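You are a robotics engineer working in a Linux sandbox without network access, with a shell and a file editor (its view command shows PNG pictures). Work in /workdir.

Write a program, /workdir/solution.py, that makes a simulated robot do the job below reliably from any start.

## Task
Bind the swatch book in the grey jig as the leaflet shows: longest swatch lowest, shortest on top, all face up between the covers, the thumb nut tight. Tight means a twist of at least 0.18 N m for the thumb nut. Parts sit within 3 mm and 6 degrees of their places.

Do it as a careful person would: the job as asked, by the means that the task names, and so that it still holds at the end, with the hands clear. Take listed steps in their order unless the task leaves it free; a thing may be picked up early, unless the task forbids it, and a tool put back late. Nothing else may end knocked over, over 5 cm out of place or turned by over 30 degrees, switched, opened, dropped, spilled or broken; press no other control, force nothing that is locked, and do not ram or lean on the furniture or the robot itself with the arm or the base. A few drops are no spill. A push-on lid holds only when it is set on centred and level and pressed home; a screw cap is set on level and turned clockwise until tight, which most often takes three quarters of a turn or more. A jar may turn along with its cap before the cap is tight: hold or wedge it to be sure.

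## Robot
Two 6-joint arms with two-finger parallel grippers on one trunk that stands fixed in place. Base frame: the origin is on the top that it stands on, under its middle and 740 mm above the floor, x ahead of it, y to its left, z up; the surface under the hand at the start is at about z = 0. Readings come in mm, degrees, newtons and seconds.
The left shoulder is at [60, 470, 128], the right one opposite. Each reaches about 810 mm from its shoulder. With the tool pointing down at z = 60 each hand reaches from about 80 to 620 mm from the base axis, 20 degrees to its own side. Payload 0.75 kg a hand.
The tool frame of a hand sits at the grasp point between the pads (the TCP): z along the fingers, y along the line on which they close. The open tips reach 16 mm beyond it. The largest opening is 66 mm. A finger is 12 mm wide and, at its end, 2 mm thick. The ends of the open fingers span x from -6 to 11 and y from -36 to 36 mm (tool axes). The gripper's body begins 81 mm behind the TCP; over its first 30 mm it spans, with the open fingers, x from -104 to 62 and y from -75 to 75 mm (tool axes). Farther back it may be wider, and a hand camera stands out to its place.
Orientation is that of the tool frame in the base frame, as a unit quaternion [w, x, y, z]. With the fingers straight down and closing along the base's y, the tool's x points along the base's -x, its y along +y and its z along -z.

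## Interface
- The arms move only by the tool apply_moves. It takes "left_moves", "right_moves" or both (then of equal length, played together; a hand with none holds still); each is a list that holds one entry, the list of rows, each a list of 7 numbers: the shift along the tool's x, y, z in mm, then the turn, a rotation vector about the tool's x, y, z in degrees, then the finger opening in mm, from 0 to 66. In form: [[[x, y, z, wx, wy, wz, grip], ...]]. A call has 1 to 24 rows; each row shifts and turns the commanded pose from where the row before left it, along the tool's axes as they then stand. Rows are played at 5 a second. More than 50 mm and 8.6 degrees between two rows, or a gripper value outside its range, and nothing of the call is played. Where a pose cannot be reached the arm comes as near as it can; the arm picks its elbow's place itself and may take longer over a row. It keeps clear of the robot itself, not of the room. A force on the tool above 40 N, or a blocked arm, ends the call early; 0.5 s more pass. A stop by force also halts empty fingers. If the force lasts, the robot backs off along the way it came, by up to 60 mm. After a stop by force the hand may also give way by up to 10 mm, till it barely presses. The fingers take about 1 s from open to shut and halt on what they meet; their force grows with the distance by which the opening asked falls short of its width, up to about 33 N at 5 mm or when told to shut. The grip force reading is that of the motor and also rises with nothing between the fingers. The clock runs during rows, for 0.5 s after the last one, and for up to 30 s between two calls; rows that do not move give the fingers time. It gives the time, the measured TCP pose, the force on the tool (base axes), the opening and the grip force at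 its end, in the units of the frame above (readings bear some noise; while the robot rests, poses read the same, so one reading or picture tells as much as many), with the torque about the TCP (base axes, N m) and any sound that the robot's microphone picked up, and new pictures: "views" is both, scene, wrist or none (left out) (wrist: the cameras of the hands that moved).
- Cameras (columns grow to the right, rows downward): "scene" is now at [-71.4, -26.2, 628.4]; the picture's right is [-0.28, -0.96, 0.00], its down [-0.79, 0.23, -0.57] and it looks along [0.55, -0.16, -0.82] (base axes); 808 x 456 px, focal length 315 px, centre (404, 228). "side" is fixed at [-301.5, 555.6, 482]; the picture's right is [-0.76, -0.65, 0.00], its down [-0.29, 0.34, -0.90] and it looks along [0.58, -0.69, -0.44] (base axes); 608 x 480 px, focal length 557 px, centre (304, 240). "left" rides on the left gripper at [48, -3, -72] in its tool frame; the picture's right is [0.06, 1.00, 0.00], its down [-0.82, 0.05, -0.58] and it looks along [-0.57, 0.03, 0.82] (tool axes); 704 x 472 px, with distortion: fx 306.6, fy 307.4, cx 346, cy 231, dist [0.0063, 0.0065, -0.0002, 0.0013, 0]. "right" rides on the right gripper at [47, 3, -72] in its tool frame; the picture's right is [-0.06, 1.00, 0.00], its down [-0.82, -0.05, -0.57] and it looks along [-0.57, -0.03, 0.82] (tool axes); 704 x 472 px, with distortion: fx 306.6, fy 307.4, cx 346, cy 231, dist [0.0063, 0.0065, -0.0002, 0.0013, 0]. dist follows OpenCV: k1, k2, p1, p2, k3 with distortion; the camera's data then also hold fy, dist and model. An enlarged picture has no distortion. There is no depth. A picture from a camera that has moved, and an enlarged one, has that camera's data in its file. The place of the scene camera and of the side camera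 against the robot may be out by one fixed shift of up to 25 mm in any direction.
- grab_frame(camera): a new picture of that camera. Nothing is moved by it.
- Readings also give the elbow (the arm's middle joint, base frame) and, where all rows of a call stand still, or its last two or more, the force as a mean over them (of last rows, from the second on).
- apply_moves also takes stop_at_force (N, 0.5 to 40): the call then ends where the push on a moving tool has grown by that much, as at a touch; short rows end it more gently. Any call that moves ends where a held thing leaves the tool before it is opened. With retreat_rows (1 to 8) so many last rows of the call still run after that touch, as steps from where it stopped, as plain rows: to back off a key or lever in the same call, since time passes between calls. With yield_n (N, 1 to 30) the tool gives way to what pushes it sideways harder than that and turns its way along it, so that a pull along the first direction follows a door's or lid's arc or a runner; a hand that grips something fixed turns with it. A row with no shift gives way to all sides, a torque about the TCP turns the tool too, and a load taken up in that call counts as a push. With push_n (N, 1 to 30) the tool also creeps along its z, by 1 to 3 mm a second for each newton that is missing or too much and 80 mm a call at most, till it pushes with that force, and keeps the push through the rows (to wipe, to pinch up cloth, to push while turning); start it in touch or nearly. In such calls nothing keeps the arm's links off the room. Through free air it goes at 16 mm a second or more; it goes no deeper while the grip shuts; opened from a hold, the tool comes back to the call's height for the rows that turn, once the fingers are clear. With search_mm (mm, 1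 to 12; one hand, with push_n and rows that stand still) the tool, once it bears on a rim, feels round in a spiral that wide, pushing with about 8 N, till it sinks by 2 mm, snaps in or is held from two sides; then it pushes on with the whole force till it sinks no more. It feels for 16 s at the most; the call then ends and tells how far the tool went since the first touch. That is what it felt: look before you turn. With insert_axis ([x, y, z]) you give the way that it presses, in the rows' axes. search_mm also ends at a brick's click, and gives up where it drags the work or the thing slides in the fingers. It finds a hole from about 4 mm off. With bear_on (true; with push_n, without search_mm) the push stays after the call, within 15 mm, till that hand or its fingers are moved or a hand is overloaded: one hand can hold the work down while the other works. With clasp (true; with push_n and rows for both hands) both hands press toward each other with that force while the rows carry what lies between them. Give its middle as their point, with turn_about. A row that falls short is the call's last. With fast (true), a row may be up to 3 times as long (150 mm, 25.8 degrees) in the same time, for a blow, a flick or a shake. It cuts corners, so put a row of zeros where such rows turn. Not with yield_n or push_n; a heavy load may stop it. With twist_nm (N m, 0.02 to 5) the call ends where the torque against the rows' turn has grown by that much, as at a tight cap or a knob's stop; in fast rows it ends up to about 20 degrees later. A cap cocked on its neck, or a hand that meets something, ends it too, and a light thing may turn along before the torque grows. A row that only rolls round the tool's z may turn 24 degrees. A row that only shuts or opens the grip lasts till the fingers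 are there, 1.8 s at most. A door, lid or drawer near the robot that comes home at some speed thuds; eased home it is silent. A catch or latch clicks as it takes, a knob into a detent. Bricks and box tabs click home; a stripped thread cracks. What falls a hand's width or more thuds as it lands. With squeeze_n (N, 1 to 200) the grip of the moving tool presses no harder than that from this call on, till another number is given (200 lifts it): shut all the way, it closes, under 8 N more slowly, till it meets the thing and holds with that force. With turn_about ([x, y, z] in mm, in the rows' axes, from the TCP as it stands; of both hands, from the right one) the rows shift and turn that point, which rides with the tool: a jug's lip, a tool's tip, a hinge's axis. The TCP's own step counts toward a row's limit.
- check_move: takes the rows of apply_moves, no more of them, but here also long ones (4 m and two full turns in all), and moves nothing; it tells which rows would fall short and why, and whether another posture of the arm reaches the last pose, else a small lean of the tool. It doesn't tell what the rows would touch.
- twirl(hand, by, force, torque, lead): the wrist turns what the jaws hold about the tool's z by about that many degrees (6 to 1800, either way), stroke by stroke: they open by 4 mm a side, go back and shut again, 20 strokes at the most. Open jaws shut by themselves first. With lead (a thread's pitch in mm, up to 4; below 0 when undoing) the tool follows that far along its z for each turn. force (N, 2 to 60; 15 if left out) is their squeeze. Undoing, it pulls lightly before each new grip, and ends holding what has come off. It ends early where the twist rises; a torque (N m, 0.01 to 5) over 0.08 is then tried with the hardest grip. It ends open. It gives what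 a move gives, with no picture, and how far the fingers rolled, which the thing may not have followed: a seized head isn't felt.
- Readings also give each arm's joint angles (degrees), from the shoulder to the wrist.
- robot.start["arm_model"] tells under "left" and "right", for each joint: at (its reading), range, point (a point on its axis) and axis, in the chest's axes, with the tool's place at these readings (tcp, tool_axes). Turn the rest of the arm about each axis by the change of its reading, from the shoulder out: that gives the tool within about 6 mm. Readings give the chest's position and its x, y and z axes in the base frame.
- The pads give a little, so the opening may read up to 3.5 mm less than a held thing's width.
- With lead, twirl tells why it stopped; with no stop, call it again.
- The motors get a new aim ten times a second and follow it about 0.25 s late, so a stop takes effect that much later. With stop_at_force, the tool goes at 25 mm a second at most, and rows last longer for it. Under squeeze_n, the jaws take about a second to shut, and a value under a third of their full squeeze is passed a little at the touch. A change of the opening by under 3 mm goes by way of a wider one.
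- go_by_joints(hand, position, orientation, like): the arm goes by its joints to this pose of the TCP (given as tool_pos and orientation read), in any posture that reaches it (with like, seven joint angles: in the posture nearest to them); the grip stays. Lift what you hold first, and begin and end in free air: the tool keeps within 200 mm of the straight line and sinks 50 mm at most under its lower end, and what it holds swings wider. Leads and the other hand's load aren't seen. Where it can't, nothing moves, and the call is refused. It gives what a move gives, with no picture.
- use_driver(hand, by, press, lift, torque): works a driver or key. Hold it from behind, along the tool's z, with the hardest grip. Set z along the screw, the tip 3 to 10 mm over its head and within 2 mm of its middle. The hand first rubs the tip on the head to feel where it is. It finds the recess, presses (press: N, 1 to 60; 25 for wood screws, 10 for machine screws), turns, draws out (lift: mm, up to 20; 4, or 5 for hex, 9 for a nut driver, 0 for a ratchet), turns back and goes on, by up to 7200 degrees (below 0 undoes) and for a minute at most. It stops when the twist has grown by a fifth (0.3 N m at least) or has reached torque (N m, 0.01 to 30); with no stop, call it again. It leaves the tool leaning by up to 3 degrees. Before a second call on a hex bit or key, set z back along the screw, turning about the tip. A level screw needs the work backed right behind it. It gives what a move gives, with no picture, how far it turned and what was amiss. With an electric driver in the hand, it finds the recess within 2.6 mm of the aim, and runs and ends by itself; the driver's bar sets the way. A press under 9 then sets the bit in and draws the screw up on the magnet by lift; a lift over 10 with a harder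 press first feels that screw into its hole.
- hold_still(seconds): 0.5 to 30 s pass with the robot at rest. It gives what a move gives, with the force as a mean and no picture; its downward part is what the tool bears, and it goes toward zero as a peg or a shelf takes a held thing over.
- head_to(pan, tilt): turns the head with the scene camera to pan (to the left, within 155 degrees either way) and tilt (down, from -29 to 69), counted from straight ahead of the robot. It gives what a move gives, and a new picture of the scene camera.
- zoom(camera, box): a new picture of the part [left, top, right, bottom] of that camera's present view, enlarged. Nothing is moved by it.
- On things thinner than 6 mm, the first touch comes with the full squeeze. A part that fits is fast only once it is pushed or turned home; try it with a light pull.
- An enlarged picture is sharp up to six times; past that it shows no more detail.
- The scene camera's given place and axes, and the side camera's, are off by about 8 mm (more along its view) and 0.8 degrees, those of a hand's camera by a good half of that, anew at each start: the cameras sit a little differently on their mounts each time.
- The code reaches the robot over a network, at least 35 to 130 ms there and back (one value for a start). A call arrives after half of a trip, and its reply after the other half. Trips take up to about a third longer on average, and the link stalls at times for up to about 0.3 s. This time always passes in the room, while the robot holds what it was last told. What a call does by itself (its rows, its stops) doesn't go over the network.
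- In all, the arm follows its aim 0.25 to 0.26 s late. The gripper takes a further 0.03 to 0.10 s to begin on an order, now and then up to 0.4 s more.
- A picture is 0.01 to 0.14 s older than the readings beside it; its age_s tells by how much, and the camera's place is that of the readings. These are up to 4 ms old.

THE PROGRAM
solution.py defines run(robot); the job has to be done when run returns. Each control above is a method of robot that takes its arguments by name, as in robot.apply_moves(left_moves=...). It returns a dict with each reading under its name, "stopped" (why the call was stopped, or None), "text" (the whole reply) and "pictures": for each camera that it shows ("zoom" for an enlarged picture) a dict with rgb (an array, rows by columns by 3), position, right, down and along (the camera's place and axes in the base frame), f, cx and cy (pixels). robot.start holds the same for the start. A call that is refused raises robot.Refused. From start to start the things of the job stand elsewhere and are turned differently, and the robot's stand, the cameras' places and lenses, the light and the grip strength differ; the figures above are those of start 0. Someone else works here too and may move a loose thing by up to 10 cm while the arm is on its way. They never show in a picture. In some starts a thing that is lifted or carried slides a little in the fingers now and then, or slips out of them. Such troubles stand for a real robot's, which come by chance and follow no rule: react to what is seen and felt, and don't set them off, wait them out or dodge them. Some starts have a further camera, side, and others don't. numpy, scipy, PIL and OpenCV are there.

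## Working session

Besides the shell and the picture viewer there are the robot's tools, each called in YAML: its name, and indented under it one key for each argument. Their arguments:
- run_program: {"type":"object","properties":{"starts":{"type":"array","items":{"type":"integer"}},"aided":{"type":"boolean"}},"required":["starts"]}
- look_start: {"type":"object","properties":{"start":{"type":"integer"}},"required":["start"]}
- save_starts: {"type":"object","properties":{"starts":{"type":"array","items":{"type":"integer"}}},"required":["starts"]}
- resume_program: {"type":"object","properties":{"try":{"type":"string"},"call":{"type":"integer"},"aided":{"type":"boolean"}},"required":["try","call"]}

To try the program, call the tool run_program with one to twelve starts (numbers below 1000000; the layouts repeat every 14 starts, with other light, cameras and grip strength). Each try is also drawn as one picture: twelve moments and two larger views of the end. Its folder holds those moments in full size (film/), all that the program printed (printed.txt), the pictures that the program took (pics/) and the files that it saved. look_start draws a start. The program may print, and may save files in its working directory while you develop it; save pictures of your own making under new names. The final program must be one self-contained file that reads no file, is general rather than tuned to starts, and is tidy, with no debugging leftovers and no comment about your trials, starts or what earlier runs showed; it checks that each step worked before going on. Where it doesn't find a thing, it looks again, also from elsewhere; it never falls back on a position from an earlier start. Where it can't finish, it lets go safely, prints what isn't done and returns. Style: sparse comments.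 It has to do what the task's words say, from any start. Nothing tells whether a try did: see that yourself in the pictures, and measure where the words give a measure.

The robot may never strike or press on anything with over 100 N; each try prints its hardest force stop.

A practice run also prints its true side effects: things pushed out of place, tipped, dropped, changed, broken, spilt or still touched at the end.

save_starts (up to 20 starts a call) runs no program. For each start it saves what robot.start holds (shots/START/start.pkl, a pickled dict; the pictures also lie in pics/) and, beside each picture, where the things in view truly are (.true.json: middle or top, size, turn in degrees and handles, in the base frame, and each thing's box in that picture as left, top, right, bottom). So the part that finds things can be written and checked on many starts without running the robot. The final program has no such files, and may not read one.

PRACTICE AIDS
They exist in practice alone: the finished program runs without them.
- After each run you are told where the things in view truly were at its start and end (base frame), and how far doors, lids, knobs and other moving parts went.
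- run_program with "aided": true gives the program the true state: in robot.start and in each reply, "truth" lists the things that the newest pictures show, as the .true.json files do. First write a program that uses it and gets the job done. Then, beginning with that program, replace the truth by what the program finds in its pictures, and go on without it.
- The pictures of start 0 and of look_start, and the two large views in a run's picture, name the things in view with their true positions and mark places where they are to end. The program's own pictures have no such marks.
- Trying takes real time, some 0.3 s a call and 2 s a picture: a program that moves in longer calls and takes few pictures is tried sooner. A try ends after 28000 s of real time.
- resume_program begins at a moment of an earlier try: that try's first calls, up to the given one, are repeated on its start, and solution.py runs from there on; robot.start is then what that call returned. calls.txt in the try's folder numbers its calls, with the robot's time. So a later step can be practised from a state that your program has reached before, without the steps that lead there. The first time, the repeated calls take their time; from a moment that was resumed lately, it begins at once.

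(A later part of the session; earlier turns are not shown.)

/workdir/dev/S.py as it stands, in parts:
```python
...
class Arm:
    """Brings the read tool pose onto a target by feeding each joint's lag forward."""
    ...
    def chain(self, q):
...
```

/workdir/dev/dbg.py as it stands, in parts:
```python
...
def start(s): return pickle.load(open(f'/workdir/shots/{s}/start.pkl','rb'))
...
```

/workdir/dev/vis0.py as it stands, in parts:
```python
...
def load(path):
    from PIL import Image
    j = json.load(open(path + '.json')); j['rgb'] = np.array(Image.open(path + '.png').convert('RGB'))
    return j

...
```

View /workdir/start0/pics/000_scene.png

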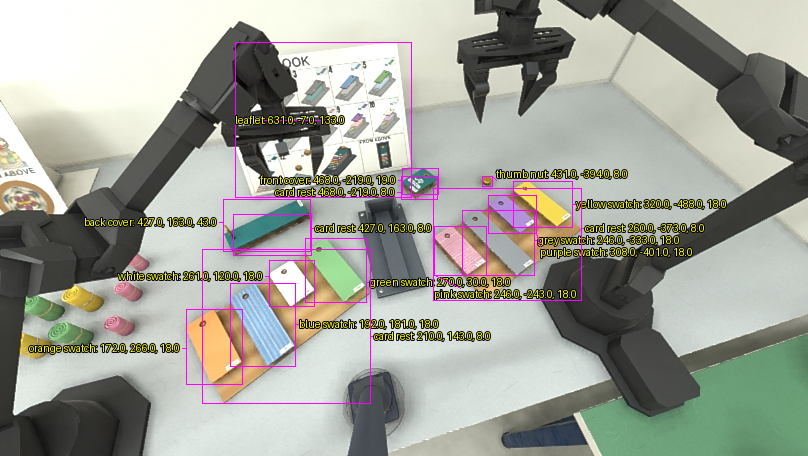

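```bash
cd /workdir; cat dev/t21.py; cd dev; python3 - <<'E'
from dbg import *
o=pickle.load(open('/workdir/runs/022_start4/out.pkl','rb'))
class R: pass
r=R(); r.start=start(4)
a=Arm(r,'right')
np.set_printoptions(precision=2,suppress=True,linewidth=220)
p0=None
for tag,t,qj,q,read,F,M,aim in o:
    C=a.chain(aim)[0]
    if p0 is None: p0=read; q0=q; a0=aim
    print('%-7s'%tag,'cmd',C[:3,3],'dq_aim',aim-a0,'dq',q-q0,'read',read[:3,3])
E
```

```text
from dbg import *
o=pickle.load(open(rundir(sys.argv[1])+'/out.pkl','rb'))
np.set_printoptions(suppress=True,linewidth=220,formatter={'float':lambda v:f'{v:5.2f}'})
u=unit(np.array([312.,426,0])); B=np.array([u,[-u[1],u[0],0],[0,0,1]])
for tag,t,qr,q,T,F,M,aim in o:
    if tag.startswith('start'): q0,T0,a0=qr,T,aim; print(tag,qr)
    print(f'{tag[:6]:6s}',f'{(aim-a0)[np.abs(aim-a0).argmax()]:5.2f}',' '.join('%4.1f'%v for v in (qr-q0)[:5]),'|',' '.join('%4.1f'%v for v in B@(T[:3,3]-T0[:3,3])),'|',' '.join('%4.1f'%v for v in B@F))
start   cmd [367.93 -42.37 120.36] dq_aim [0. 0. 0. 0. 0. 0.] dq [0. 0. 0. 0. 0. 0.] read [372.6 -43.7 109.4]
wait    cmd [367.93 -42.37 120.36] dq_aim [0. 0. 0. 0. 0. 0.] dq [ 0.   -0.04  0.03  0.    0.01  0.  ] read [372.5 -43.8 109.6]
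wait    cmd [367.93 -42.37 120.36] dq_aim [0. 0. 0. 0. 0. 0.] dq [ 0.02 -0.07  0.07  0.    0.    0.02] read [372.3 -43.8 109.7]
wait    cmd [367.93 -42.37 120.36] dq_aim [0. 0. 0. 0. 0. 0.] dq [ 0.04 -0.11  0.1   0.    0.01  0.04] read [372.1 -43.8 109.9]
wait    cmd [367.93 -42.37 120.36] dq_aim [0. 0. 0. 0. 0. 0.] dq [ 0.07 -0.13  0.17  0.   -0.04  0.07] read [371.8 -43.7 109.7]
tiny    cmd [367.93 -42.37 120.36] dq_aim [0. 0. 0. 0. 0. 0.] dq [ 0.08 -0.15  0.17  0.   -0.02  0.08] read [371.7 -43.7 109.9]
tiny    cmd [367.93 -42.37 120.36] dq_aim [0. 0. 0. 0. 0. 0.] dq [ 0.1  -0.18  0.21  0.   -0.02  0.1 ] read [371.5 -43.7 110. ]
tiny    cmd [367.93 -42.37 120.36] dq_aim [0. 0. 0. 0. 0. 0.] dq [ 0.1  -0.22  0.26  0.   -0.04 -0.02] read [371.4 -43.8 110.1]
tiny    cmd [367.93 -42.37 120.36] dq_aim [0. 0. 0. 0. 0. 0.] dq [ 0.1  -0.32  0.39  0.07 -0.16 -0.02] read [371.2 -43.7 110.3]
tiny    cmd [367.93 -42.37 120.36] dq_aim [0. 0. 0. 0. 0. 0.] dq [ 0.11 -0.35  0.43  0.07 -0.17 -0.01] read [371.  -43.7 110.4]
tiny    cmd [367.93 -42.37 120.36] dq_aim [0. 0. 0. 0. 0. 0.] dq [ 0.12 -0.37  0.44  0.07 -0.16  0.  ] read [370.9 -43.7 110.5]
tiny    cmd [367.93 -42.37 120.36] dq_aim [0. 0. 0. 0. 0. 0.] dq [ 0.17 -0.45  0.54 -0.02 -0.25  0.05] read [370.8 -43.7 110.7]
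tiny    cmd [367.93 -42.37 120.36] dq_aim [0. 0. 0. 0. 0. 0.] dq [ 0.18 -0.47  0.55 -0.02 -0.25  0.06] read [370.7 -43.7 110.8]
pitch+  cmd [367.85 -42.49 120.36] dq_aim [0.   0.   0.   0.   0.04 0.  ] dq [ 0.12 -0.43  0.48  0.07 -0.14 -0.  ] read [370.8 -43.9 110.9]
pitch+  cmd [367.77 -42.6  120.35] dq_aim [0.   0.   0.   0.   0.08 0.  ] dq [ 0.17 -0.49  0.54 -0.02 -0.21  0.06] read [370.7 -43.8 111.1]
pitch+  cmd [367.69 -42.71 120.35] dq_aim [0.   0.   0.   0.   0.12 0.  ] dq [ 0.18 -0.51  0.54 -0.02 -0.19  0.06] read [370.6 -43.8 111.3]
pitch+  cmd [367.6  -42.82 120.35] dq_aim [0.   0.   0.   0.   0.16 0.  ] dq [ 0.19 -0.53  0.55 -0.02 -0.18  0.07] read [370.5 -43.8 111.4]
pitch+  cmd [367.52 -42.94 120.34] dq_aim [0.  0.  0.  0.  0.2 0. ] dq [ 0.18 -0.61  0.62 -0.02 -0.17 -0.05] read [370.4 -44.1 111.8]
pitch+  cmd [367.44 -43.05 120.34] dq_aim [0.   0.   0.   0.   0.24 0.  ] dq [ 0.19 -0.63  0.63 -0.02 -0.16 -0.04] read [370.3 -44.1 111.9]
pitch+  cmd [367.36 -43.16 120.34] dq_aim [0.   0.   0.   0.   0.28 0.  ] dq [ 0.19 -0.65  0.65 -0.02 -0.16 -0.03] read [370.2 -44.1 112. ]
pitch+  cmd [367.28 -43.27 120.34] dq_aim [0.   0.   0.   0.   0.32 0.  ] dq [ 0.17 -0.71  0.72  0.04 -0.26 -0.06] read [370.2 -44.  112.2]
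pitch+  cmd [367.19 -43.39 120.33] dq_aim [0.   0.   0.   0.   0.36 0.  ] dq [ 0.18 -0.73  0.73  0.04 -0.26 -0.05] read [370.1 -44.  112.3]
pitch+  cmd [367.11 -43.5  120.33] dq_aim [0.  0.  0.  0.  0.4 0. ] dq [ 0.23 -0.68  0.66  0.04 -0.23 -0.01] read [369.9 -43.6 112.2]
pitch+  cmd [367.03 -43.61 120.33] dq_aim [0.   0.   0.   0.   0.44 0.  ] dq [ 0.23 -0.67  0.71  0.04 -0.29 -0.01] read [369.9 -43.6 111.9]
pitch+  cmd [366.95 -43.73 120.33] dq_aim [0.   0.   0.   0.   0.48 0.  ] dq [ 0.24 -0.69  0.72  0.04 -0.28  0.  ] read [369.8 -43.6 112. ]
pitch+  cmd [366.87 -43.84 120.33] dq_aim [0.   0.   0.   0.   0.52 0.  ] dq [ 0.23 -0.68  1.01  0.07 -0.42 -0.01] read [369.4 -44.1 110.4]
pitch+  cmd [366.78 -43.95 120.32] dq_aim [0.   0.   0.   0.   0.56 0.  ] dq [ 0.24 -0.72  1.18  0.07 -0.55  0.01] read [369.2 -44.2 109.9]
pitch+  cmd [366.7  -44.06 120.32] dq_aim [0.  0.  0.  0.  0.6 0. ] dq [ 0.25 -0.74  1.19  0.07 -0.54  0.01] read [369.1 -44.2 110. ]
pitch+  cmd [366.62 -44.18 120.32] dq_aim [0.   0.   0.   0.   0.64 0.  ] dq [ 0.25 -0.78  1.24  0.07 -0.55  0.02] read [369.  -44.3 110.1]
pitch-  cmd [366.7  -44.06 120.32] dq_aim [0.  0.  0.  0.  0.6 0. ] dq [ 0.25 -0.81  1.28  0.07 -0.56  0.02] read [368.9 -44.4 110.2]
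pitch-  cmd [366.78 -43.95 120.32] dq_aim [0.   0.   0.   0.   0.56 0.  ] dq [ 0.25 -0.84  1.29  0.07 -0.54  0.01] read [368.9 -44.5 110.4]
pitch-  cmd [366.87 -43.84 120.33] dq_aim [0.   0.   0.   0.   0.52 0.  ] dq [ 0.24 -0.86  1.31  0.07 -0.54  0.01] read [368.9 -44.6 110.5]
pitch-  cmd [366.95 -43.73 120.33] dq_aim [0.   0.   0.   0.   0.48 0.  ] dq [ 0.25 -0.88  1.31  0.07 -0.52 -0.1 ] read [368.8 -44.6 110.7]
pitch-  cmd [367.03 -43.61 120.33] dq_aim [0.   0.   0.   0.   0.44 0.  ] dq [ 0.25 -0.92  1.34  0.07 -0.51 -0.1 ] read [368.7 -44.7 110.9]
pitch-  cmd [367.11 -43.5  120.33] dq_aim [0.  0.  0.  0.  0.4 0. ] dq [ 0.26 -0.94  1.33  0.07 -0.48 -0.09] read [368.6 -44.7 111.1]
pitch-  cmd [367.19 -43.39 120.33] dq_aim [0.   0.   0.   0.   0.36 0.  ] dq [ 0.27 -0.92  1.26  0.07 -0.43 -0.08] read [368.6 -44.6 111.3]
pitch-  cmd [367.28 -43.27 120.34] dq_aim [0.   0.   0.   0.   0.32 0.  ] dq [ 0.26 -0.99  1.32  0.09 -0.26 -0.09] read [368.1 -45.2 111.6]
pitch-  cmd [367.36 -43.16 120.34] dq_aim [0.   0.   0.   0.   0.28 0.  ] dq [ 0.31 -1.03  1.32  0.   -0.29 -0.04] read [368.1 -45.1 112. ]
pitch-  cmd [367.44 -43.05 120.34] dq_aim [0.   0.   0.   0.   0.24 0.  ] dq [ 0.28 -1.07  1.32  0.07 -0.35 -0.07] read [368.2 -44.9 112.3]
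pitch-  cmd [367.52 -42.94 120.34] dq_aim [0.  0.  0.  0.  0.2 0. ] dq [ 0.26 -1.    1.17  0.07 -0.26 -0.09] read [368.5 -44.8 112.5]
pitch-  cmd [367.6  -42.82 120.35] dq_aim [0.   0.   0.   0.   0.16 0.  ] dq [ 0.27 -1.05  1.16  0.07 -0.2  -0.08] read [368.4 -44.9 113. ]
pitch-  cmd [367.69 -42.71 120.35] dq_aim [0.   0.   0.   0.   0.12 0.  ] dq [ 0.3  -1.04  1.07  0.07 -0.12 -0.05] read [368.2 -44.7 113.4]
pitch-  cmd [367.77 -42.6  120.35] dq_aim [0.   0.   0.   0.   0.08 0.  ] dq [ 0.32 -1.15  1.2   0.04 -0.3  -0.03] read [368.2 -44.5 113.7]
pitch-  cmd [367.85 -42.49 120.36] dq_aim [0.   0.   0.   0.   0.04 0.  ] dq [ 0.32 -1.12  1.11  0.04 -0.24 -0.03] read [368.3 -44.4 113.9]
pitch-  cmd [367.93 -42.37 120.36] dq_aim [0. 0. 0. 0. 0. 0.] dq [ 0.31 -1.09  1.01  0.04 -0.18 -0.03] read [368.4 -44.3 114.1]
yaw+    cmd [367.76 -42.25 120.36] dq_aim [0.   0.   0.   0.06 0.   0.  ] dq [ 0.29 -1.14  1.06  0.11 -0.27 -0.07] read [368.5 -44.2 114.3]
yaw+    cmd [367.59 -42.13 120.36] dq_aim [0.   0.   0.   0.12 0.   0.  ] dq [ 0.3  -1.1   0.91  0.11 -0.15 -0.05] read [368.5 -44.  114.8]
yaw+    cmd [367.43 -42.01 120.36] dq_aim [0.   0.   0.   0.18 0.   0.  ] dq [ 0.3  -1.07  0.8   0.11 -0.07 -0.05] read [368.6 -43.9 115.1]
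yaw+    cmd [367.26 -41.88 120.37] dq_aim [0.   0.   0.   0.24 0.   0.  ] dq [ 0.34 -1.08  0.77  0.02 -0.11 -0.01] read [368.7 -43.7 115.3]
yaw+    cmd [367.09 -41.76 120.37] dq_aim [0.  0.  0.  0.3 0.  0. ] dq [ 0.33 -1.06  0.76  0.02 -0.11 -0.02] read [368.8 -43.7 115.2]
yaw+    cmd [366.92 -41.64 120.37] dq_aim [0.   0.   0.   0.36 0.   0.  ] dq [ 0.3  -1.09  0.79  0.09 -0.21  0.07] read [368.9 -43.5 115.3]
yaw+    cmd [366.75 -41.51 120.38] dq_aim [0.   0.   0.   0.42 0.   0.  ] dq [ 0.3  -1.08  0.72  0.25 -0.17 -0.06] read [368.6 -43.1 115.6]
yaw+    cmd [366.58 -41.39 120.38] dq_aim [0.   0.   0.   0.48 0.   0.  ] dq [ 0.3  -1.06  0.66  0.25 -0.13 -0.06] read [368.6 -43.  115.7]
yaw+    cmd [366.41 -41.27 120.38] dq_aim [0.   0.   0.   0.54 0.   0.  ] dq [ 0.31 -1.08  0.67  0.41 -0.15 -0.06] read [368.1 -42.6 115.8]
yaw+    cmd [366.25 -41.15 120.39] dq_aim [0.  0.  0.  0.6 0.  0. ] dq [ 0.32 -1.06  0.62  0.41 -0.12  0.06] read [368.1 -42.5 115.9]
yaw+    cmd [366.08 -41.02 120.39] dq_aim [0.   0.   0.   0.66 0.   0.  ] dq [ 0.32 -1.02  0.54  0.41 -0.07  0.06] read [368.2 -42.4 116. ]
yaw+    cmd [365.91 -40.9  120.4 ] dq_aim [0.   0.   0.   0.72 0.   0.  ] dq [ 0.32 -1.02  0.56  0.64 -0.21 -0.07] read [367.8 -41.6 115.9]
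yaw-    cmd [366.08 -41.02 120.39] dq_aim [0.   0.   0.   0.66 0.   0.  ] dq [ 0.32 -1.02  0.56  0.64 -0.21 -0.07] read [367.8 -41.6 115.9]
yaw-    cmd [366.25 -41.15 120.39] dq_aim [0.  0.  0.  0.6 0.  0. ] dq [ 0.32 -1.03  0.58  0.64 -0.22 -0.06] read [367.7 -41.6 115.9]
yaw-    cmd [366.41 -41.27 120.38] dq_aim [0.   0.   0.   0.54 0.   0.  ] dq [ 0.32 -1.03  0.58  0.64 -0.22 -0.06] read [367.7 -41.6 115.9]
yaw-    cmd [366.58 -41.39 120.38] dq_aim [0.   0.   0.   0.48 0.   0.  ] dq [ 0.33 -1.01  0.56  0.64 -0.22 -0.05] read [367.7 -41.5 115.8]
yaw-    cmd [366.75 -41.51 120.38] dq_aim [0.   0.   0.   0.42 0.   0.  ] dq [ 0.32 -1.03  0.58  0.64 -0.22 -0.06] read [367.7 -41.6 115.9]
yaw-    cmd [366.92 -41.64 120.37] dq_aim [0.   0.   0.   0.36 0.   0.  ] dq [ 0.32 -1.03  0.58  0.64 -0.22 -0.06] read [367.7 -41.6 115.9]
yaw-    cmd [367.09 -41.76 120.37] dq_aim [0.  0.  0.  0.3 0.  0. ] dq [ 0.37 -1.06  0.58  0.22 -0.22  0.01] read [368.5 -42.2 116.1]
yaw-    cmd [367.26 -41.88 120.37] dq_aim [0.   0.   0.   0.24 0.   0.  ] dq [ 0.37 -1.06  0.58  0.22 -0.22  0.01] read [368.5 -42.2 116.1]
yaw-    cmd [367.43 -42.01 120.36] dq_aim [0.   0.   0.   0.18 0.   0.  ] dq [ 0.36 -1.04  0.56  0.22 -0.2   0.01] read [368.6 -42.2 116.1]
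yaw-    cmd [367.59 -42.13 120.36] dq_aim [0.   0.   0.   0.12 0.   0.  ] dq [ 0.37 -1.09  0.66  0.2  -0.42  0.02] read [368.8 -41.9 116. ]
yaw-    cmd [367.76 -42.25 120.36] dq_aim [0.   0.   0.   0.06 0.   0.  ] dq [ 0.37 -1.11  0.72  0.2  -0.46  0.01] read [368.8 -42.  115.9]
yaw-    cmd [367.93 -42.37 120.36] dq_aim [ 0.  0.  0. -0.  0.  0.] dq [ 0.37 -1.15  0.78  0.2  -0.48  0.01] read [368.7 -42.1 115.9]
elb+    cmd [367.71 -42.68 119.83] dq_aim [ 0.   0.   0.1 -0.   0.   0. ] dq [ 0.33 -1.11  0.73  0.29 -0.4  -0.03] read [368.7 -42.2 115.8]
elb+    cmd [367.49 -42.99 119.3 ] dq_aim [ 0.   0.   0.2 -0.   0.   0. ] dq [ 0.32 -1.13  1.12  0.2  -0.84 -0.03] read [369.  -42.4 114. ]
elb+    cmd [367.26 -43.29 118.77] dq_aim [ 0.   0.   0.3 -0.   0.   0. ] dq [ 0.34 -1.06  0.98  0.15 -0.52 -0.02] read [368.7 -42.9 114. ]
elb+    cmd [367.04 -43.6  118.24] dq_aim [ 0.   0.   0.4 -0.   0.   0. ] dq [ 0.32 -1.03  0.95  0.18 -0.36  0.08] read [368.5 -43.3 113.9]
elb+    cmd [366.81 -43.91 117.71] dq_aim [ 0.   0.   0.5 -0.   0.   0. ] dq [ 0.29 -1.17  1.19  0.27 -0.4  -0.07] read [368.  -43.9 113.9]
elb+    cmd [366.59 -44.22 117.19] dq_aim [ 0.   0.   0.6 -0.   0.   0. ] dq [ 0.29 -1.13  1.13  0.27 -0.37 -0.08] read [368.1 -43.8 113.9]
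elb+    cmd [366.36 -44.53 116.66] dq_aim [ 0.   0.   0.7 -0.   0.   0. ] dq [ 0.29 -1.13  1.13  0.27 -0.37 -0.08] read [368.1 -43.8 113.9]
elb+    cmd [366.14 -44.85 116.14] dq_aim [ 0.   0.   0.8 -0.   0.   0. ] dq [ 0.31 -1.05  1.3   0.27 -0.62 -0.05] read [368.  -43.5 112.3]
elb+    cmd [365.91 -45.16 115.61] dq_aim [ 0.   0.   0.9 -0.   0.   0. ] dq [ 0.27 -1.07  1.32 -0.04  0.01 -0.07] read [367.9 -46.2 112.4]
elb+    cmd [365.68 -45.47 115.09] dq_aim [ 0.  0.  1. -0.  0.  0.] dq [ 0.31 -1.06  1.29 -0.13 -0.05 -0.02] read [368.  -45.9 112.4]
elb+    cmd [365.46 -45.78 114.56] dq_aim [ 0.   0.   1.1 -0.   0.   0. ] dq [ 0.33 -1.05  1.31 -0.09 -0.33 -0.01] read [368.3 -45.  112.2]
elb+    cmd [365.23 -46.1  114.04] dq_aim [ 0.   0.   1.2 -0.   0.   0. ] dq [ 0.33 -1.08  1.4  -0.09 -0.39 -0.01] read [368.2 -45.1 112. ]
elb+    cmd [365.   -46.41 113.52] dq_aim [ 0.   0.   1.3 -0.   0.   0. ] dq [ 0.35 -1.05  1.37  0.03 -0.16  0.01] read [367.3 -45.3 111.9]
elb+    cmd [364.77 -46.73 113.  ] dq_aim [ 0.   0.   1.4 -0.   0.   0. ] dq [ 0.34 -1.03  1.38  0.03 -0.19 -0.  ] read [367.4 -45.3 111.7]
elb+    cmd [364.54 -47.05 112.48] dq_aim [ 0.   0.   1.5 -0.   0.   0. ] dq [ 0.38 -1.01  1.57 -0.04 -0.31  0.04] read [367.1 -45.5 110.5]
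elb+    cmd [364.31 -47.36 111.96] dq_aim [ 0.   0.   1.6 -0.   0.   0. ] dq [ 0.29 -1.07  1.97  0.14 -0.51 -0.07] read [366.8 -46.3 109. ]
elb-    cmd [364.54 -47.05 112.48] dq_aim [ 0.   0.   1.5 -0.   0.   0. ] dq [ 0.28 -1.09  2.03  0.14 -0.56 -0.07] read [366.8 -46.4 108.8]
elb-    cmd [364.77 -46.73 113.  ] dq_aim [ 0.   0.   1.4 -0.   0.   0. ] dq [ 0.29 -1.16  2.16  0.14 -0.61 -0.07] read [366.6 -46.6 108.8]
elb-    cmd [365.   -46.41 113.52] dq_aim [ 0.   0.   1.3 -0.   0.   0. ] dq [ 0.33 -1.17  2.13  0.08 -0.49 -0.02] read [366.3 -46.8 109. ]
elb-    cmd [365.23 -46.1  114.04] dq_aim [ 0.   0.   1.2 -0.   0.   0. ] dq [ 0.31 -1.17  2.13  0.1  -0.31 -0.04] read [366.  -47.3 109.1]
elb-    cmd [365.46 -45.78 114.56] dq_aim [ 0.   0.   1.1 -0.   0.   0. ] dq [ 0.32 -1.12  2.    0.1  -0.24 -0.04] read [366.1 -47.1 109.3]
elb-    cmd [365.68 -45.47 115.09] dq_aim [ 0.  0.  1. -0.  0.  0.] dq [ 0.32 -1.15  1.8   0.14 -0.26 -0.04] read [366.5 -46.3 110.6]
elb-    cmd [365.91 -45.16 115.61] dq_aim [ 0.   0.   0.9 -0.   0.   0. ] dq [ 0.31 -1.12  1.72  0.14 -0.21 -0.04] read [366.6 -46.2 110.7]
elb-    cmd [366.14 -44.85 116.14] dq_aim [ 0.   0.   0.8 -0.   0.   0. ] dq [ 0.31 -1.12  1.69  0.14 -0.18 -0.04] read [366.6 -46.2 110.9]
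elb-    cmd [366.36 -44.53 116.66] dq_aim [ 0.   0.   0.7 -0.   0.   0. ] dq [ 0.28 -1.06  1.34  0.14  0.11 -0.07] read [367.  -46.1 112.2]
elb-    cmd [366.59 -44.22 117.19] dq_aim [ 0.   0.   0.6 -0.   0.   0. ] dq [ 0.32 -1.07  1.35  0.03 -0.12 -0.02] read [367.5 -45.5 112.2]
elb-    cmd [366.81 -43.91 117.71] dq_aim [ 0.   0.   0.5 -0.   0.   0. ] dq [ 0.31 -1.08  1.1   0.03  0.14 -0.03] read [367.6 -45.5 113.6]
elb-    cmd [367.04 -43.6  118.24] dq_aim [ 0.   0.   0.4 -0.   0.   0. ] dq [ 0.34 -1.08  1.14 -0.02 -0.22 -0.  ] read [368.2 -44.6 113.4]
elb-    cmd [367.26 -43.29 118.77] dq_aim [ 0.   0.   0.3 -0.   0.   0. ] dq [ 0.34 -1.09  1.13 -0.02 -0.2  -0.  ] read [368.2 -44.6 113.5]
elb-    cmd [367.49 -42.99 119.3 ] dq_aim [ 0.   0.   0.2 -0.   0.   0. ] dq [ 0.35 -1.11  1.06 -0.02 -0.11  0.  ] read [368.1 -44.6 114.1]
elb-    cmd [367.71 -42.68 119.83] dq_aim [ 0.   0.   0.1 -0.   0.   0. ] dq [ 0.34 -1.17  1.14 -0.07 -0.45  0.  ] read [368.8 -44.  114.2]
elb-    cmd [367.93 -42.37 120.36] dq_aim [ 0.  0.  0. -0.  0.  0.] dq [ 0.33 -1.12  1.02 -0.05 -0.22 -0.01] read [368.6 -44.3 114.4]
sh+     cmd [367.92 -42.39 118.98] dq_aim [ 0.    0.15  0.   -0.    0.    0.  ] dq [ 0.36 -1.15  1.03 -0.14 -0.27  0.03] read [368.7 -44.2 114.6]
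sh+     cmd [367.9  -42.41 117.6 ] dq_aim [ 0.   0.3  0.  -0.   0.   0. ] dq [ 0.35 -1.16  1.04 -0.1  -0.52  0.01] read [369.2 -43.5 114.6]
sh+     cmd [367.89 -42.43 116.22] dq_aim [ 0.    0.45  0.   -0.    0.    0.  ] dq [ 0.34 -1.11  0.93 -0.07 -0.31 -0.  ] read [369.  -43.8 114.7]
sh+     cmd [367.87 -42.46 114.84] dq_aim [ 0.   0.6  0.  -0.   0.   0. ] dq [ 0.32 -1.02  0.8  -0.03 -0.51 -0.02] read [369.7 -42.8 114.6]
sh+     cmd [367.85 -42.49 113.46] dq_aim [ 0.    0.75  0.   -0.    0.    0.  ] dq [ 0.32 -0.74  0.78 -0.07  0.05 -0.02] read [368.7 -44.5 112.1]
sh+     cmd [367.82 -42.52 112.08] dq_aim [ 0.   0.9  0.  -0.   0.   0. ] dq [ 0.32 -0.77  0.84 -0.09 -0.14 -0.02] read [369.  -44.2 112.1]
sh+     cmd [367.8  -42.55 110.7 ] dq_aim [ 0.    1.05  0.   -0.    0.    0.  ] dq [ 0.31 -0.79  0.89 -0.05 -0.42 -0.03] read [369.4 -43.5 112. ]
sh+     cmd [367.77 -42.59 109.32] dq_aim [ 0.   1.2  0.  -0.   0.   0. ] dq [ 0.33 -0.36  0.67 -0.07 -0.22 -0.01] read [369.3 -43.4 109.2]
sh+     cmd [367.74 -42.63 107.94] dq_aim [ 0.    1.35  0.   -0.    0.    0.  ] dq [ 0.34 -0.23  0.76 -0.04 -0.27 -0.01] read [369.1 -43.5 107.6]
sh+     cmd [367.71 -42.68 106.57] dq_aim [ 0.   1.5  0.  -0.   0.   0. ] dq [ 0.37 -0.2   0.71 -0.13 -0.33  0.04] read [369.3 -43.2 107.5]
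sh+     cmd [367.68 -42.72 105.19] dq_aim [ 0.    1.65  0.   -0.    0.    0.  ] dq [ 0.36  0.14  0.9  -0.13 -0.29  0.02] read [368.8 -44.1 103.4]
sh+     cmd [367.64 -42.77 103.81] dq_aim [ 0.   1.8  0.  -0.   0.   0. ] dq [ 0.36  0.2   0.81 -0.13 -0.26  0.03] read [368.9 -43.9 103.3]
sh+     cmd [367.6  -42.82 102.43] dq_aim [ 0.    1.95  0.   -0.    0.    0.  ] dq [ 0.33  0.23  0.78 -0.08 -0.51 -0.01] read [369.6 -43.2 103.2]
sh+     cmd [367.56 -42.88 101.05] dq_aim [ 0.   2.1  0.  -0.   0.   0. ] dq [ 0.35  0.58  0.71 -0.05 -0.05  0.01] read [368.5 -44.2 100.4]
sh-     cmd [367.6  -42.82 102.43] dq_aim [ 0.    1.95  0.   -0.    0.    0.  ] dq [ 0.35  0.79  0.22 -0.05  0.23  0.01] read [369.  -43.5 101. ]
sh-     cmd [367.64 -42.77 103.81] dq_aim [ 0.   1.8  0.  -0.   0.   0. ] dq [ 0.37  0.82  0.16  0.06 -0.09  0.02] read [369.3 -42.1 101. ]
sh-     cmd [367.68 -42.72 105.19] dq_aim [ 0.    1.65  0.   -0.    0.    0.  ] dq [0.39 0.88 0.05 0.02 0.21 0.04] read [368.9 -42.6 101. ]
sh-     cmd [367.71 -42.68 106.57] dq_aim [ 0.   1.5  0.  -0.   0.   0. ] dq [ 0.36  0.81  0.28  0.03 -0.35  0.02] read [369.7 -41.8 100.5]
sh-     cmd [367.74 -42.63 107.94] dq_aim [ 0.    1.35  0.   -0.    0.    0.  ] dq [ 0.37  0.77  0.34  0.03 -0.38  0.02] read [369.6 -41.9 100.5]
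sh-     cmd [367.77 -42.59 109.32] dq_aim [ 0.   1.2  0.  -0.   0.   0. ] dq [0.36 0.88 0.12 0.02 0.15 0.01] read [369.1 -42.8 100.7]
sh-     cmd [367.8  -42.55 110.7 ] dq_aim [ 0.    1.05  0.   -0.    0.    0.  ] dq [0.35 0.85 0.15 0.04 0.31 0.01] read [368.7 -43.3 100.8]
sh-     cmd [367.82 -42.52 112.08] dq_aim [ 0.   0.9  0.  -0.   0.   0. ] dq [ 0.4   0.66  0.44 -0.13 -0.34  0.07] read [369.5 -42.4 101. ]
sh-     cmd [367.85 -42.49 113.46] dq_aim [ 0.    0.75  0.   -0.    0.    0.  ] dq [ 0.4   0.66  0.41 -0.13 -0.31  0.07] read [369.5 -42.4 101.2]
sh-     cmd [367.87 -42.46 114.84] dq_aim [ 0.   0.6  0.  -0.   0.   0. ] dq [ 0.35  0.65  0.36 -0.05  0.23  0.01] read [368.7 -43.9 101.6]
sh-     cmd [367.89 -42.43 116.22] dq_aim [ 0.    0.45  0.   -0.    0.    0.  ] dq [ 0.35  0.35  0.57  0.01 -0.35  0.01] read [369.3 -42.7 103.2]
sh-     cmd [367.9  -42.41 117.6 ] dq_aim [ 0.   0.3  0.  -0.   0.   0. ] dq [ 0.35  0.3   0.56  0.01 -0.29  0.01] read [369.2 -42.8 103.7]
sh-     cmd [367.92 -42.39 118.98] dq_aim [ 0.    0.15  0.   -0.    0.    0.  ] dq [ 0.36  0.19  0.19 -0.11 -0.03  0.03] read [369.8 -42.5 106.7]
sh-     cmd [367.93 -42.37 120.36] dq_aim [ 0.  0.  0. -0.  0.  0.] dq [ 0.36  0.05  0.23 -0.04 -0.03  0.13] read [369.6 -42.5 107.7]
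```

```bash
cd /workdir; cat runs/020_start4/log.txt | cut -c1-300 | tail -30; tail -30 runs/019_start4/log.txt | cut -c1-300
```

```text
   open tool [  6.   12.9 120.7   3.6   0.5 -98.7] F [-3.3, -4.5, -1.4] M [0.05, -0.01, 0.02] w 43.7 0.0 [([360.0, -46.0, 75.0], -118.0, 84), ([350.0, -50.0, 60.0], -90.0, 0), ([297.0, -49.0, 47.0], -90.0, 0)]
  #21 run/experiment thumb nut [ 375.2  -35.9  106.2    3.7   -0.1 -100.8] d [-0.9 -3.3 -2.7  0.  -0.   0. ] sup [0.39]
   nut [  2.    9.7 105.4   3.7  -0.  -98.8]
  #22 run/experiment thumb nut [ 375.   -36.3  110.5    4.4    2.4 -151.5] d [ 3.3  3.  -1.2  0.   0.   0. ] sup [0.42]
   nut [   1.8    9.2  109.7    4.3    2.6 -149.6]
   shut tool [   7.2   15.2  123.7    4.5    3.1 -149.1] F [1.7, 2.6, 0.8] M [-0.02, 0.05, 0.0] w 0.0 16.4 [([360.0, -46.0, 75.0], -118.0, 84), ([350.0, -50.0, 60.0], -90.0, 0), ([297.0, -49.0, 47.0], -90.0, 0)]
   turned 7 call 107 tool [  6.3  14.6 122.7   4.1   0.9 -98. ] F [-1.8, -1.3, 0.1] M [0.08, 0.0, 0.04] w 0.0 16.5 [([360.0, -46.0, 75.0], -118.0, 84), ([350.0, -50.0, 60.0], -90.0, 0), ([297.0, -49.0, 47.0], -90.0, 0)]
   open tool [  7.5  15.  125.    4.5   0.7 -98.2] F [-0.6, -0.6, -0.9] M [-0.03, 0.0, 0.04] w 44.0 0.0 [([360.0, -46.0, 75.0], -118.0, 84), ([350.0, -50.0, 60.0], -90.0, 0), ([297.0, -49.0, 47.0], -90.0, 0)]
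  #23 run/experiment thumb nut [ 381.   -38.   113.7    4.6   -0.  -100.3] d [ 2.8  1.5  0.7  0.   0.  -0. ] sup [0.42]
   nut [  7.9   7.7 112.9   4.6   0.1 -98.4]
  #24 run/experiment thumb nut [ 377.   -37.   116.6    4.3    2.5 -151.6] d [ 2.   4.9  1.5 -0.   0.   0. ] sup [0.31]
   nut [   3.8    8.6  115.8    4.2    2.6 -149.6]
   shut tool [   8.4   16.3  126.8    4.9    3.5 -149.1] F [1.3, 2.2, 0.2] M [-0.01, 0.05, -0.1] w 0.0 16.1 [([360.0, -46.0, 75.0], -118.0, 84), ([350.0, -50.0, 60.0], -90.0, 0), ([297.0, -49.0, 47.0], -90.0, 0)]
   turned 8 call 117 tool [  7.9  15.8 126.2   4.7   0.8 -98.2] F [-2.0, -1.1, -0.9] M [0.05, 0.0, 0.06] w 0.0 15.6 [([360.0, -46.0, 75.0], -118.0, 84), ([350.0, -50.0, 60.0], -90.0, 0), ([297.0, -49.0, 47.0], -90.0, 0)]
   open tool [  9.1  16.1 130.2   5.1   0.7 -98.2] F [-4.0, -5.6, -1.5] M [0.0, -0.01, 0.04] w 43.8 0.1 [([360.0, -46.0, 75.0], -118.0, 84), ([350.0, -50.0, 60.0], -90.0, 0), ([297.0, -49.0, 47.0], -90.0, 0)]
  #25 run/experiment thumb nut [ 377.4  -38.4  111.     5.1   -0.1 -100.3] d [ 5.5 -3.5 -6.8  0.   0.  -0. ] sup [0.38]
   nut [  4.2   7.2 110.2   5.    0.  -98.4]
  #26 run/experiment thumb nut [ 379.4  -36.7  121.5    5.1    2.4 -151.4] d [1.5 4.9 4.5 0.  0.  0. ] sup [0.38]
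   nut [   6.2    9.   120.7    4.9    2.5 -149.4]
   shut tool [   9.7   16.9  129.2    5.4    3.3 -149.1] F [-0.3, 0.0, -0.8] M [-0.02, 0.01, 0.01] w 0.0 17.5 [([360.0, -46.0, 75.0], -118.0, 84), ([350.0, -50.0, 60.0], -90.0, 0), ([297.0, -49.0, 47.0], -90.0, 0)]
   turned 9 call 127 tool [  9.3  16.9 129.5   5.3   0.7 -98.1] F [-1.1, -2.2, -0.4] M [0.02, -0.05, 0.02] w 0.0 17.4 [([360.0, -46.0, 75.0], -118.0, 84), ([350.0, -50.0, 60.0], -90.0, 0), ([297.0, -49.0, 47.0], -90.0, 0)]
   open tool [ 11.4  17.6 132.3   5.8   0.4 -98.1] F [2.2, 1.0, 0.0] M [0.01, 0.06, -0.03] w 44.6 0.0 [([360.0, -46.0, 75.0], -118.0, 84), ([350.0, -50.0, 60.0], -90.0, 0), ([297.0, -49.0, 47.0], -90.0, 0)]
  #27 run/experiment thumb nut [ 381.5  -36.6  117.2    5.9   -0.3 -100.2] d [ 4.9 -1.9 -2.8 -0.   0.   0. ] sup [0.35]
   nut [  8.3   9.2 116.4   5.9  -0.1 -98.3]
  #28 run/experiment thumb nut [ 378.1  -28.8  123.3    5.7    2.7 -151.4] d [ 1.  -1.7  1.9 -0.   0.   0. ] sup [0.39]
   nut [   4.6   16.8  122.5    5.6    2.9 -149.5]
   shut tool [  10.9   17.7  133.6    5.8    3.6 -148.9] F [-2.7, -1.7, -0.3] M [-0.04, 0.03, -0.08] w 0.1 13.5 [([360.0, -46.0, 75.0], -118.0, 84), ([350.0, -50.0, 60.0], -90.0, 0), ([297.0, -49.0, 47.0], -90.0, 0)]
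   end tool [  11.7   18.3  138.2    6.1    3.6 -148.8] F [-2.8, -3.6, -1.2] M [-0.05, 0.03, 0.01] w 66.0 0.1 [([360.0, -46.0, 75.0], -118.0, 84), ([350.0, -50.0, 60.0], -90.0, 0), ([297.0, -49.0, 47.0], -90.0, 0)]
   end tool [  11.7   18.3  138.2    6.1    3.6 -148.8] F [-2.8, -3.6, -1.2] M [-0.05, 0.03, 0.01] w 66.0 0.1 [([360.0, -46.0, 75.0], -118.0, 84), ([350.0, -50.0, 60.0], -90.0, 0), ([297.0, -49.0, 47.0], -90.0, 0)]
END real 200 calls 140
    sink fetch/seize True -0.1,-1.2,10.5 0.7,0.4,7.0 0.8,0.1,2.9 -0.2,1.2,-0.1 -0.6,-1.6,-1.5 0.5,0.7,-1.5 -0.1,0.1,-1.7 rot [ 0.2  0.3 -0.2] F [1.3, 0.7, 0.4] elbow 100
held [ -0.1  -0.    3.5   0.3 179.7  -0.3] 24.6
sight ['right'] call 16 t 785
  #3 line_up/see_held thumb nut [330.8 -45.2  92.    0.1  -0.1  -2. ] d [-0.6 -0.3 -1.   0.   0.   0. ] sup [0.6]
  #4 hover/sight jig_shape [372.8 -45.3   0.8  -0.   -0.   -1.9] d [ 0.6  0.9  0.  -0.  -0.  -0. ] sup [1.0, 1.0]
  #5 sight/see_post tip_shape [372.  -44.8  75.8  -0.   -0.   -1.9] d [-0.   0.4 -0.  -0.   0.   0. ] sup [1.0]
  #6 hover/see_held thumb nut [372.1 -44.7 108.3  -0.1   0.1  -1.9] d [ 0.3  0.2 -0.4  0.   0.   0. ] sup [0.69]
    sink experiment/hover True 0.0,0.1,13.5 0.3,1.0,7.8 -0.3,0.2,2.4 1.9,-0.1,2.1 -0.5,-1.0,-1.2 -0.6,0.0,-1.6 rot [-0.   0.3 -0.1] F [0.1, 0.5, 1.1] elbow 62
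   TRUTH [{'name': 'thumb nut', 'centre': [375.0, -50.0, 84.0], 'size': [26.0, 26.0, 15.0], 'yaw': -31.0, 'tilt': 1, 'foot_top_z': [76.0, 92.0]}]
CALL 28
    sink run/experiment False -0.4,0.4,9.2 -0.3,0.4,5.6 -0.0,0.6,3.5 0.3,1.0,2.4 0.4,1.0,2.4 0.4,1.0,2.3 rot [ 0.2 -0.1  0.1] F [1.8, 5.3, 11.1] elbow 63
  #7 experiment/see_held thumb nut [372.3 -43.7  86.    0.3  -0.1  -1.9] d [-0.   0.2 -0.1  0.  -0.  -0. ] sup [0.65]
   TRUTH [{'name': 'thumb nut', 'centre': [375.0, -50.0, 77.0], 'size': [26.0, 26.0, 15.0], 'yaw': -31.0, 'tilt': 0, 'foot_top_z': [69.0, 84.0]}]
carried [-0.4  1.7 70.2] held [  0.3   0.1   5.    0.3 179.7  -0.3]
   TRUTH [('thumb nut', None, None), ('back cover', None, None), ('front cover', None, None), ('grey swatch', None, None)]
  STOPPED twirl the arm has no room for the strokes
   twirl {'hand': 'right', 'by': 360, 'force': 20, 'lead': 1.0} t: 834.2 | left_tool_pos: [296.3, 333.5, 264.9] | left_orientation: [-0.034, -0.001, 0.999, 0.001] | left_wrist_force: [-0.5, 1.3, -0.1] | left_moment: [-0.03, 0.04, -0.04] | left_width: 66.1 | left_finger_force: 0.1 | left_joint angles
   TRUTH [{'name': 'thumb nut', 'centre': [375.0, -50.0, 77.0], 'size': [26.0, 26.0, 15.0], 'yaw': -132.0, 'tilt': 0, 'foot_top_z': [69.0, 84.0]}]
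   TRUTH [('thumb nut', None, None), ('back cover', None, None), ('front cover', None, None), ('grey swatch', None, None)]
tool [  -1.2   -1.5   94.1   -2.3   -0.7 -101.9]
   twirl {'hand': 'right', 'by': 360, 'force': 20, 'lead': 1.0} t: 905.8 | left_tool_pos: [296.3, 333.6, 265.0] | left_orientation: [-0.034, -0.001, 0.999, 0.001] | left_wrist_force: [-0.3, -0.1, 0.3] | left_mean force: [0.09, -0.03, 0.16] | left_moment: [0.0, 0.02, 0.0] | left_width: 66.1 | left_fi
   TRUTH [{'name': 'thumb nut', 'centre': [376.0, -49.0, 76.0], 'size': [26.0, 26.0, 15.0], 'yaw': -61.0, 'tilt': 0, 'foot_top_z': [68.0, 83.0]}]
   TRUTH [('thumb nut', None, None), ('back cover', None, None), ('front cover', None, None), ('grey swatch', None, None)]
tool [  1.    4.3  80.3  -1.7   0.7 -90.9]
  STOPPED twirl the grip shut on nothing
   twirl {'hand': 'right', 'by': 360, 'force': 20, 'lead': 1.0} t: 991.5 | left_tool_pos: [296.3, 333.6, 265.0] | left_orientation: [-0.034, -0.001, 0.999, 0.001] | left_wrist_force: [0.6, -0.1, -0.1] | left_mean force: [-0.15, 0.01, -0.04] | left_moment: [0.0, 0.01, -0.04] | left_width: 66.1 | left
   TRUTH [{'name': 'thumb nut', 'centre': [373.0, -54.0, 76.0], 'size': [26.0, 26.0, 15.0], 'yaw': 44.0, 'tilt': 4, 'foot_top_z': [67.0, 85.0]}]
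   TRUTH [('thumb nut', None, None), ('back cover', None, None), ('front cover', None, None), ('grey swatch', None, None)]
tool [   6.3   14.9   82.1    0.1    3.4 -120.1]
END real 236 calls 49
```

```bash
cd /workdir/dev; python3 t21.py 022_start4 | sed -n '46,140p'; sed -n 1,12p ../runs/022_start4/calls.txt | cut -c1-250
```

```text
pitch-  0.00  0.2 -1.0  0.9  0.1 -0.1 | -3.0  3.0  4.7 | -2.4 -0.0 -1.0
yaw+    0.06  0.2 -1.1  0.9  0.1 -0.1 | -2.8  3.0  4.9 | -4.8  0.1 -1.5
yaw+    0.12  0.2 -1.0  0.8  0.1  0.0 | -2.7  3.1  5.4 | -6.0 -0.3 -1.9
yaw+    0.18  0.2 -1.0  0.7  0.1  0.0 | -2.5  3.1  5.7 | -5.4  0.1 -1.6
yaw+    0.24  0.2 -1.0  0.7  0.1  0.0 | -2.3  3.1  5.9 | -5.1 -0.4 -1.4
yaw+    0.30  0.2 -1.0  0.6  0.1  0.0 | -2.2  3.1  5.8 | -4.8  0.0 -1.4
yaw+    0.36  0.2 -1.0  0.6  0.1  0.0 | -2.0  3.1  5.9 | -4.6 -0.1 -1.3
yaw+    0.42  0.3 -1.0  0.6  0.3  0.0 | -1.9  3.6  6.2 | -2.9 -0.1 -0.7
yaw+    0.48  0.3 -1.0  0.5  0.3  0.0 | -1.8  3.6  6.3 | -2.6  0.0 -0.4
yaw+    0.54  0.3 -1.0  0.5  0.5  0.0 | -1.8  4.3  6.4 | -3.3  0.0 -0.8
yaw+    0.60  0.3 -1.0  0.5  0.5  0.0 | -1.7  4.3  6.5 | -3.0 -0.1 -0.5
yaw+    0.66  0.3 -1.0  0.5  0.5  0.0 | -1.6  4.3  6.6 | -2.7 -0.0 -0.6
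yaw+    0.72  0.3 -1.0  0.5  0.7 -0.1 | -1.1  5.1  6.5 |  0.7  0.0  0.3
yaw-    0.66  0.3 -1.0  0.5  0.7 -0.1 | -1.1  5.1  6.5 |  1.2 -0.2  0.1
yaw-    0.60  0.3 -1.0  0.5  0.7 -0.2 | -1.2  5.2  6.5 |  0.8  0.1  0.2
yaw-    0.54  0.3 -1.0  0.5  0.7 -0.2 | -1.2  5.2  6.5 |  1.2  0.1  0.7
yaw-    0.48  0.3 -1.0  0.5  0.7 -0.2 | -1.1  5.3  6.4 |  0.6 -0.2  0.4
yaw-    0.42  0.3 -1.0  0.5  0.7 -0.2 | -1.2  5.2  6.5 |  1.8  0.1 -0.2
yaw-    0.36  0.3 -1.0  0.5  0.7 -0.2 | -1.2  5.2  6.5 |  1.6  0.3  0.2
yaw-    0.30  0.3 -1.0  0.5  0.3 -0.2 | -1.2  4.2  6.7 |  3.2 -0.2  1.0
yaw-    0.24  0.3 -1.0  0.5  0.3 -0.2 | -1.2  4.2  6.7 |  0.8 -0.1  0.5
yaw-    0.18  0.3 -1.0  0.5  0.3 -0.2 | -1.2  4.1  6.7 |  0.3  0.2  0.4
yaw-    0.12  0.3 -1.0  0.5  0.3 -0.3 | -0.8  4.1  6.6 |  3.6  0.0  1.0
yaw-    0.06  0.3 -1.0  0.6  0.3 -0.3 | -0.9  4.1  6.5 |  3.8  0.2  1.1
yaw-    0.00  0.3 -1.1  0.6  0.3 -0.3 | -1.0  4.1  6.5 |  3.6 -0.0  1.1
elb+    0.10  0.3 -1.1  0.6  0.3 -0.3 | -1.1  4.0  6.4 |  2.9  0.5  1.0
elb+    0.20  0.2 -1.1  0.9  0.3 -0.7 | -1.1  3.7  4.6 |  5.2  0.0  1.0
elb+    0.30  0.2 -1.1  1.0  0.3 -0.5 | -1.7  3.6  4.6 |  4.2  0.0  0.6
elb+    0.40  0.2 -1.1  1.0  0.3 -0.4 | -2.1  3.5  4.5 |  0.5 -0.0 -0.2
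elb+    0.50  0.2 -1.1  1.0  0.3 -0.2 | -2.9  3.6  4.5 | -2.1 -0.1 -0.6
elb+    0.60  0.2 -1.1  1.0  0.3 -0.2 | -2.7  3.6  4.5 | -0.0 -0.1  0.5
elb+    0.70  0.2 -1.1  1.0  0.3 -0.2 | -2.7  3.6  4.5 |  0.2 -0.2  0.3
elb+    0.80  0.2 -1.1  1.3  0.3 -0.6 | -2.6  3.8  2.9 |  5.5  0.1  1.4
elb+    0.90  0.2 -1.1  1.3 -0.1  0.0 | -4.8  2.3  3.0 | -3.2  0.0 -0.8
elb+    1.00  0.3 -1.1  1.3 -0.1 -0.1 | -4.5  2.4  3.0 |  0.1 -0.2  0.4
elb+    1.10  0.3 -1.1  1.3 -0.1 -0.3 | -3.6  2.7  2.8 |  2.9 -0.3  1.2
elb+    1.20  0.3 -1.1  1.3 -0.1 -0.3 | -3.7  2.7  2.6 |  3.9 -0.0  1.2
elb+    1.30  0.3 -1.1  1.3  0.1 -0.1 | -4.4  3.3  2.5 |  1.3  0.2  0.5
elb+    1.40  0.3 -1.1  1.4  0.1 -0.2 | -4.4  3.2  2.3 |  3.2  0.0  1.4
elb+    1.50  0.3 -1.1  1.6  0.1 -0.3 | -4.7  3.4  1.1 |  4.5  0.0  1.4
elb+    1.60  0.3 -1.1  1.9  0.1 -0.5 | -5.5  3.1 -0.4 |  5.4 -0.1  1.1
elb-    1.50  0.3 -1.1  1.9  0.1 -0.5 | -5.6  3.1 -0.6 |  5.2  0.0  1.3
elb-    1.40  0.3 -1.1  2.0  0.1 -0.5 | -5.9  3.1 -0.6 |  1.2  0.0 -0.0
elb-    1.30  0.3 -1.1  2.0  0.2 -0.3 | -6.2  3.3 -0.4 |  0.2 -0.2 -0.3
elb-    1.20  0.3 -1.1  1.9  0.2 -0.1 | -6.8  3.2 -0.3 | -5.0 -0.0 -1.4
elb-    1.10  0.3 -1.1  1.9  0.2 -0.1 | -6.6  3.2 -0.1 | -4.8  0.2 -1.7
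elb-    1.00  0.3 -1.1  1.6  0.1 -0.1 | -5.7  3.4  1.2 | -3.7  0.1 -1.0
elb-    0.90  0.3 -1.1  1.6  0.1 -0.1 | -5.6  3.4  1.3 | -2.7 -0.3 -0.8
elb-    0.80  0.3 -1.1  1.5  0.1  0.0 | -5.6  3.4  1.5 | -6.4  0.1 -1.9
elb-    0.70  0.3 -1.1  1.3  0.1  0.2 | -5.2  3.1  2.8 | -6.3 -0.0 -1.6
elb-    0.60  0.3 -1.1  1.3  0.1 -0.1 | -4.5  3.1  2.8 | -0.0 -0.1 -0.3
elb-    0.50  0.3 -1.1  1.1  0.1  0.1 | -4.4  3.0  4.2 | -6.3  0.1 -2.1
elb-    0.40  0.3 -1.1  1.0  0.0 -0.1 | -3.3  3.0  4.0 | -1.2  0.0 -0.4
elb-    0.30  0.3 -1.1  1.0  0.0 -0.1 | -3.3  3.0  4.1 | -1.8  0.0 -0.6
elb-    0.20  0.3 -1.1  0.9  0.0  0.0 | -3.4  3.1  4.7 | -6.7 -0.0 -1.8
elb-    0.10  0.3 -1.1  0.9  0.0 -0.3 | -2.5  2.9  4.8 | -0.8 -0.1 -0.5
elb-    0.00  0.3 -1.1  0.9  0.0 -0.2 | -2.8  2.9  5.0 | -4.3  0.0 -1.7
sh+     0.15  0.3 -1.1  0.8  0.0 -0.2 | -2.7  2.9  5.2 | -4.6 -0.2 -1.5
sh+     0.30  0.3 -1.1  0.8  0.0 -0.4 | -1.8  2.9  5.2 | -2.0  0.1 -0.3
sh+     0.45  0.3 -1.0  0.8  0.0 -0.2 | -2.2  2.8  5.3 | -7.0 -0.1 -1.3
sh+     0.60  0.3 -1.0  0.8  0.0 -0.5 | -1.0  2.9  5.2 | -0.4  0.2  0.5
sh+     0.75  0.3 -0.8  0.8  0.0  0.0 | -2.9  2.7  2.7 | -7.8 -0.2 -1.3
sh+     0.90  0.3 -0.7  0.7  0.0 -0.1 | -2.5  2.6  2.7 | -6.2  0.1 -0.8
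sh+     1.05  0.3 -0.7  0.7  0.0 -0.3 | -1.7  2.7  2.6 | -2.1 -0.1  0.6
sh+     1.20  0.3 -0.4  0.7  0.0 -0.3 | -1.7  2.8 -0.2 | -4.1  0.1 -0.1
sh+     1.35  0.3 -0.2  0.7  0.0 -0.2 | -1.9  2.9 -1.8 | -5.3 -0.1 -0.3
sh+     1.50  0.3 -0.2  0.7  0.0 -0.3 | -1.5  3.0 -1.9 | -4.2 -0.2  0.2
sh+     1.65  0.3  0.2  0.7  0.0 -0.1 | -2.6  2.8 -6.0 | -7.3 -0.1 -1.0
sh+     1.80  0.3  0.3  0.6  0.0 -0.1 | -2.3  2.9 -6.1 | -6.2 -0.1 -0.3
sh+     1.95  0.3  0.3  0.6  0.0 -0.4 | -1.4  2.7 -6.2 | -1.4 -0.2  0.8
sh+     2.10  0.3  0.6  0.6  0.0  0.0 | -2.8  3.0 -9.0 | -6.6 -0.3 -0.9
sh-     1.95  0.3  0.9  0.1  0.0  0.3 | -2.0  3.0 -8.4 | -8.9 -0.2 -1.3
sh-     1.80  0.3  0.9  0.0  0.1  0.0 | -0.7  3.6 -8.4 | -0.2  0.2  0.4
sh-     1.65  0.3  0.9  0.0  0.1  0.2 | -1.3  3.6 -8.4 | -1.7  0.4 -0.5
sh-     1.50  0.3  0.9  0.1  0.1 -0.2 | -0.2  3.5 -8.9 |  6.5  0.1  0.9
sh-     1.35  0.3  0.9  0.2  0.1 -0.2 | -0.3  3.5 -8.9 |  7.6 -0.2  1.1
sh-     1.20  0.3  0.8  0.2  0.1  0.1 | -1.3  3.4 -8.7 |  0.3 -0.3 -1.1
sh-     1.05  0.3  0.8  0.2  0.1  0.3 | -2.0  3.4 -8.6 | -0.4 -0.0 -1.3
sh-     0.90  0.3  0.8  0.2  0.0 -0.2 | -0.8  3.3 -8.4 |  8.4 -0.1  0.3
sh-     0.75  0.3  0.7  0.3  0.0 -0.2 | -0.8  3.3 -8.2 |  6.8 -0.0 -0.6
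sh-     0.60  0.3  0.7  0.3  0.0  0.3 | -2.5  3.0 -7.8 |  0.6  0.1 -2.3
sh-     0.45  0.3  0.5  0.2  0.1 -0.1 | -1.1  3.3 -6.2 |  6.7  0.1 -0.3
sh-     0.30  0.3  0.5  0.2  0.1 -0.1 | -1.3  3.3 -5.7 |  5.0  0.1 -1.4
sh-     0.15  0.3  0.1  0.2  0.0 -0.1 | -0.7  3.0 -2.7 |  6.7  0.0 -0.5
sh-     0.00  0.3  0.0  0.2  0.0  0.0 | -0.8  3.1 -1.7 |  6.7 -0.1 -0.4
1 2.1 s apply_moves
2 6.3 s apply_moves
3 10.2 s apply_moves
4 11.5 s apply_moves
5 12.9 s apply_moves
6 14.3 s apply_moves
7 15.7 s apply_moves
8 17.1 s apply_moves
9 18.5 s apply_moves
10 19.9 s apply_moves
11 21.4 s apply_moves
12 22.8 s apply_moves
```

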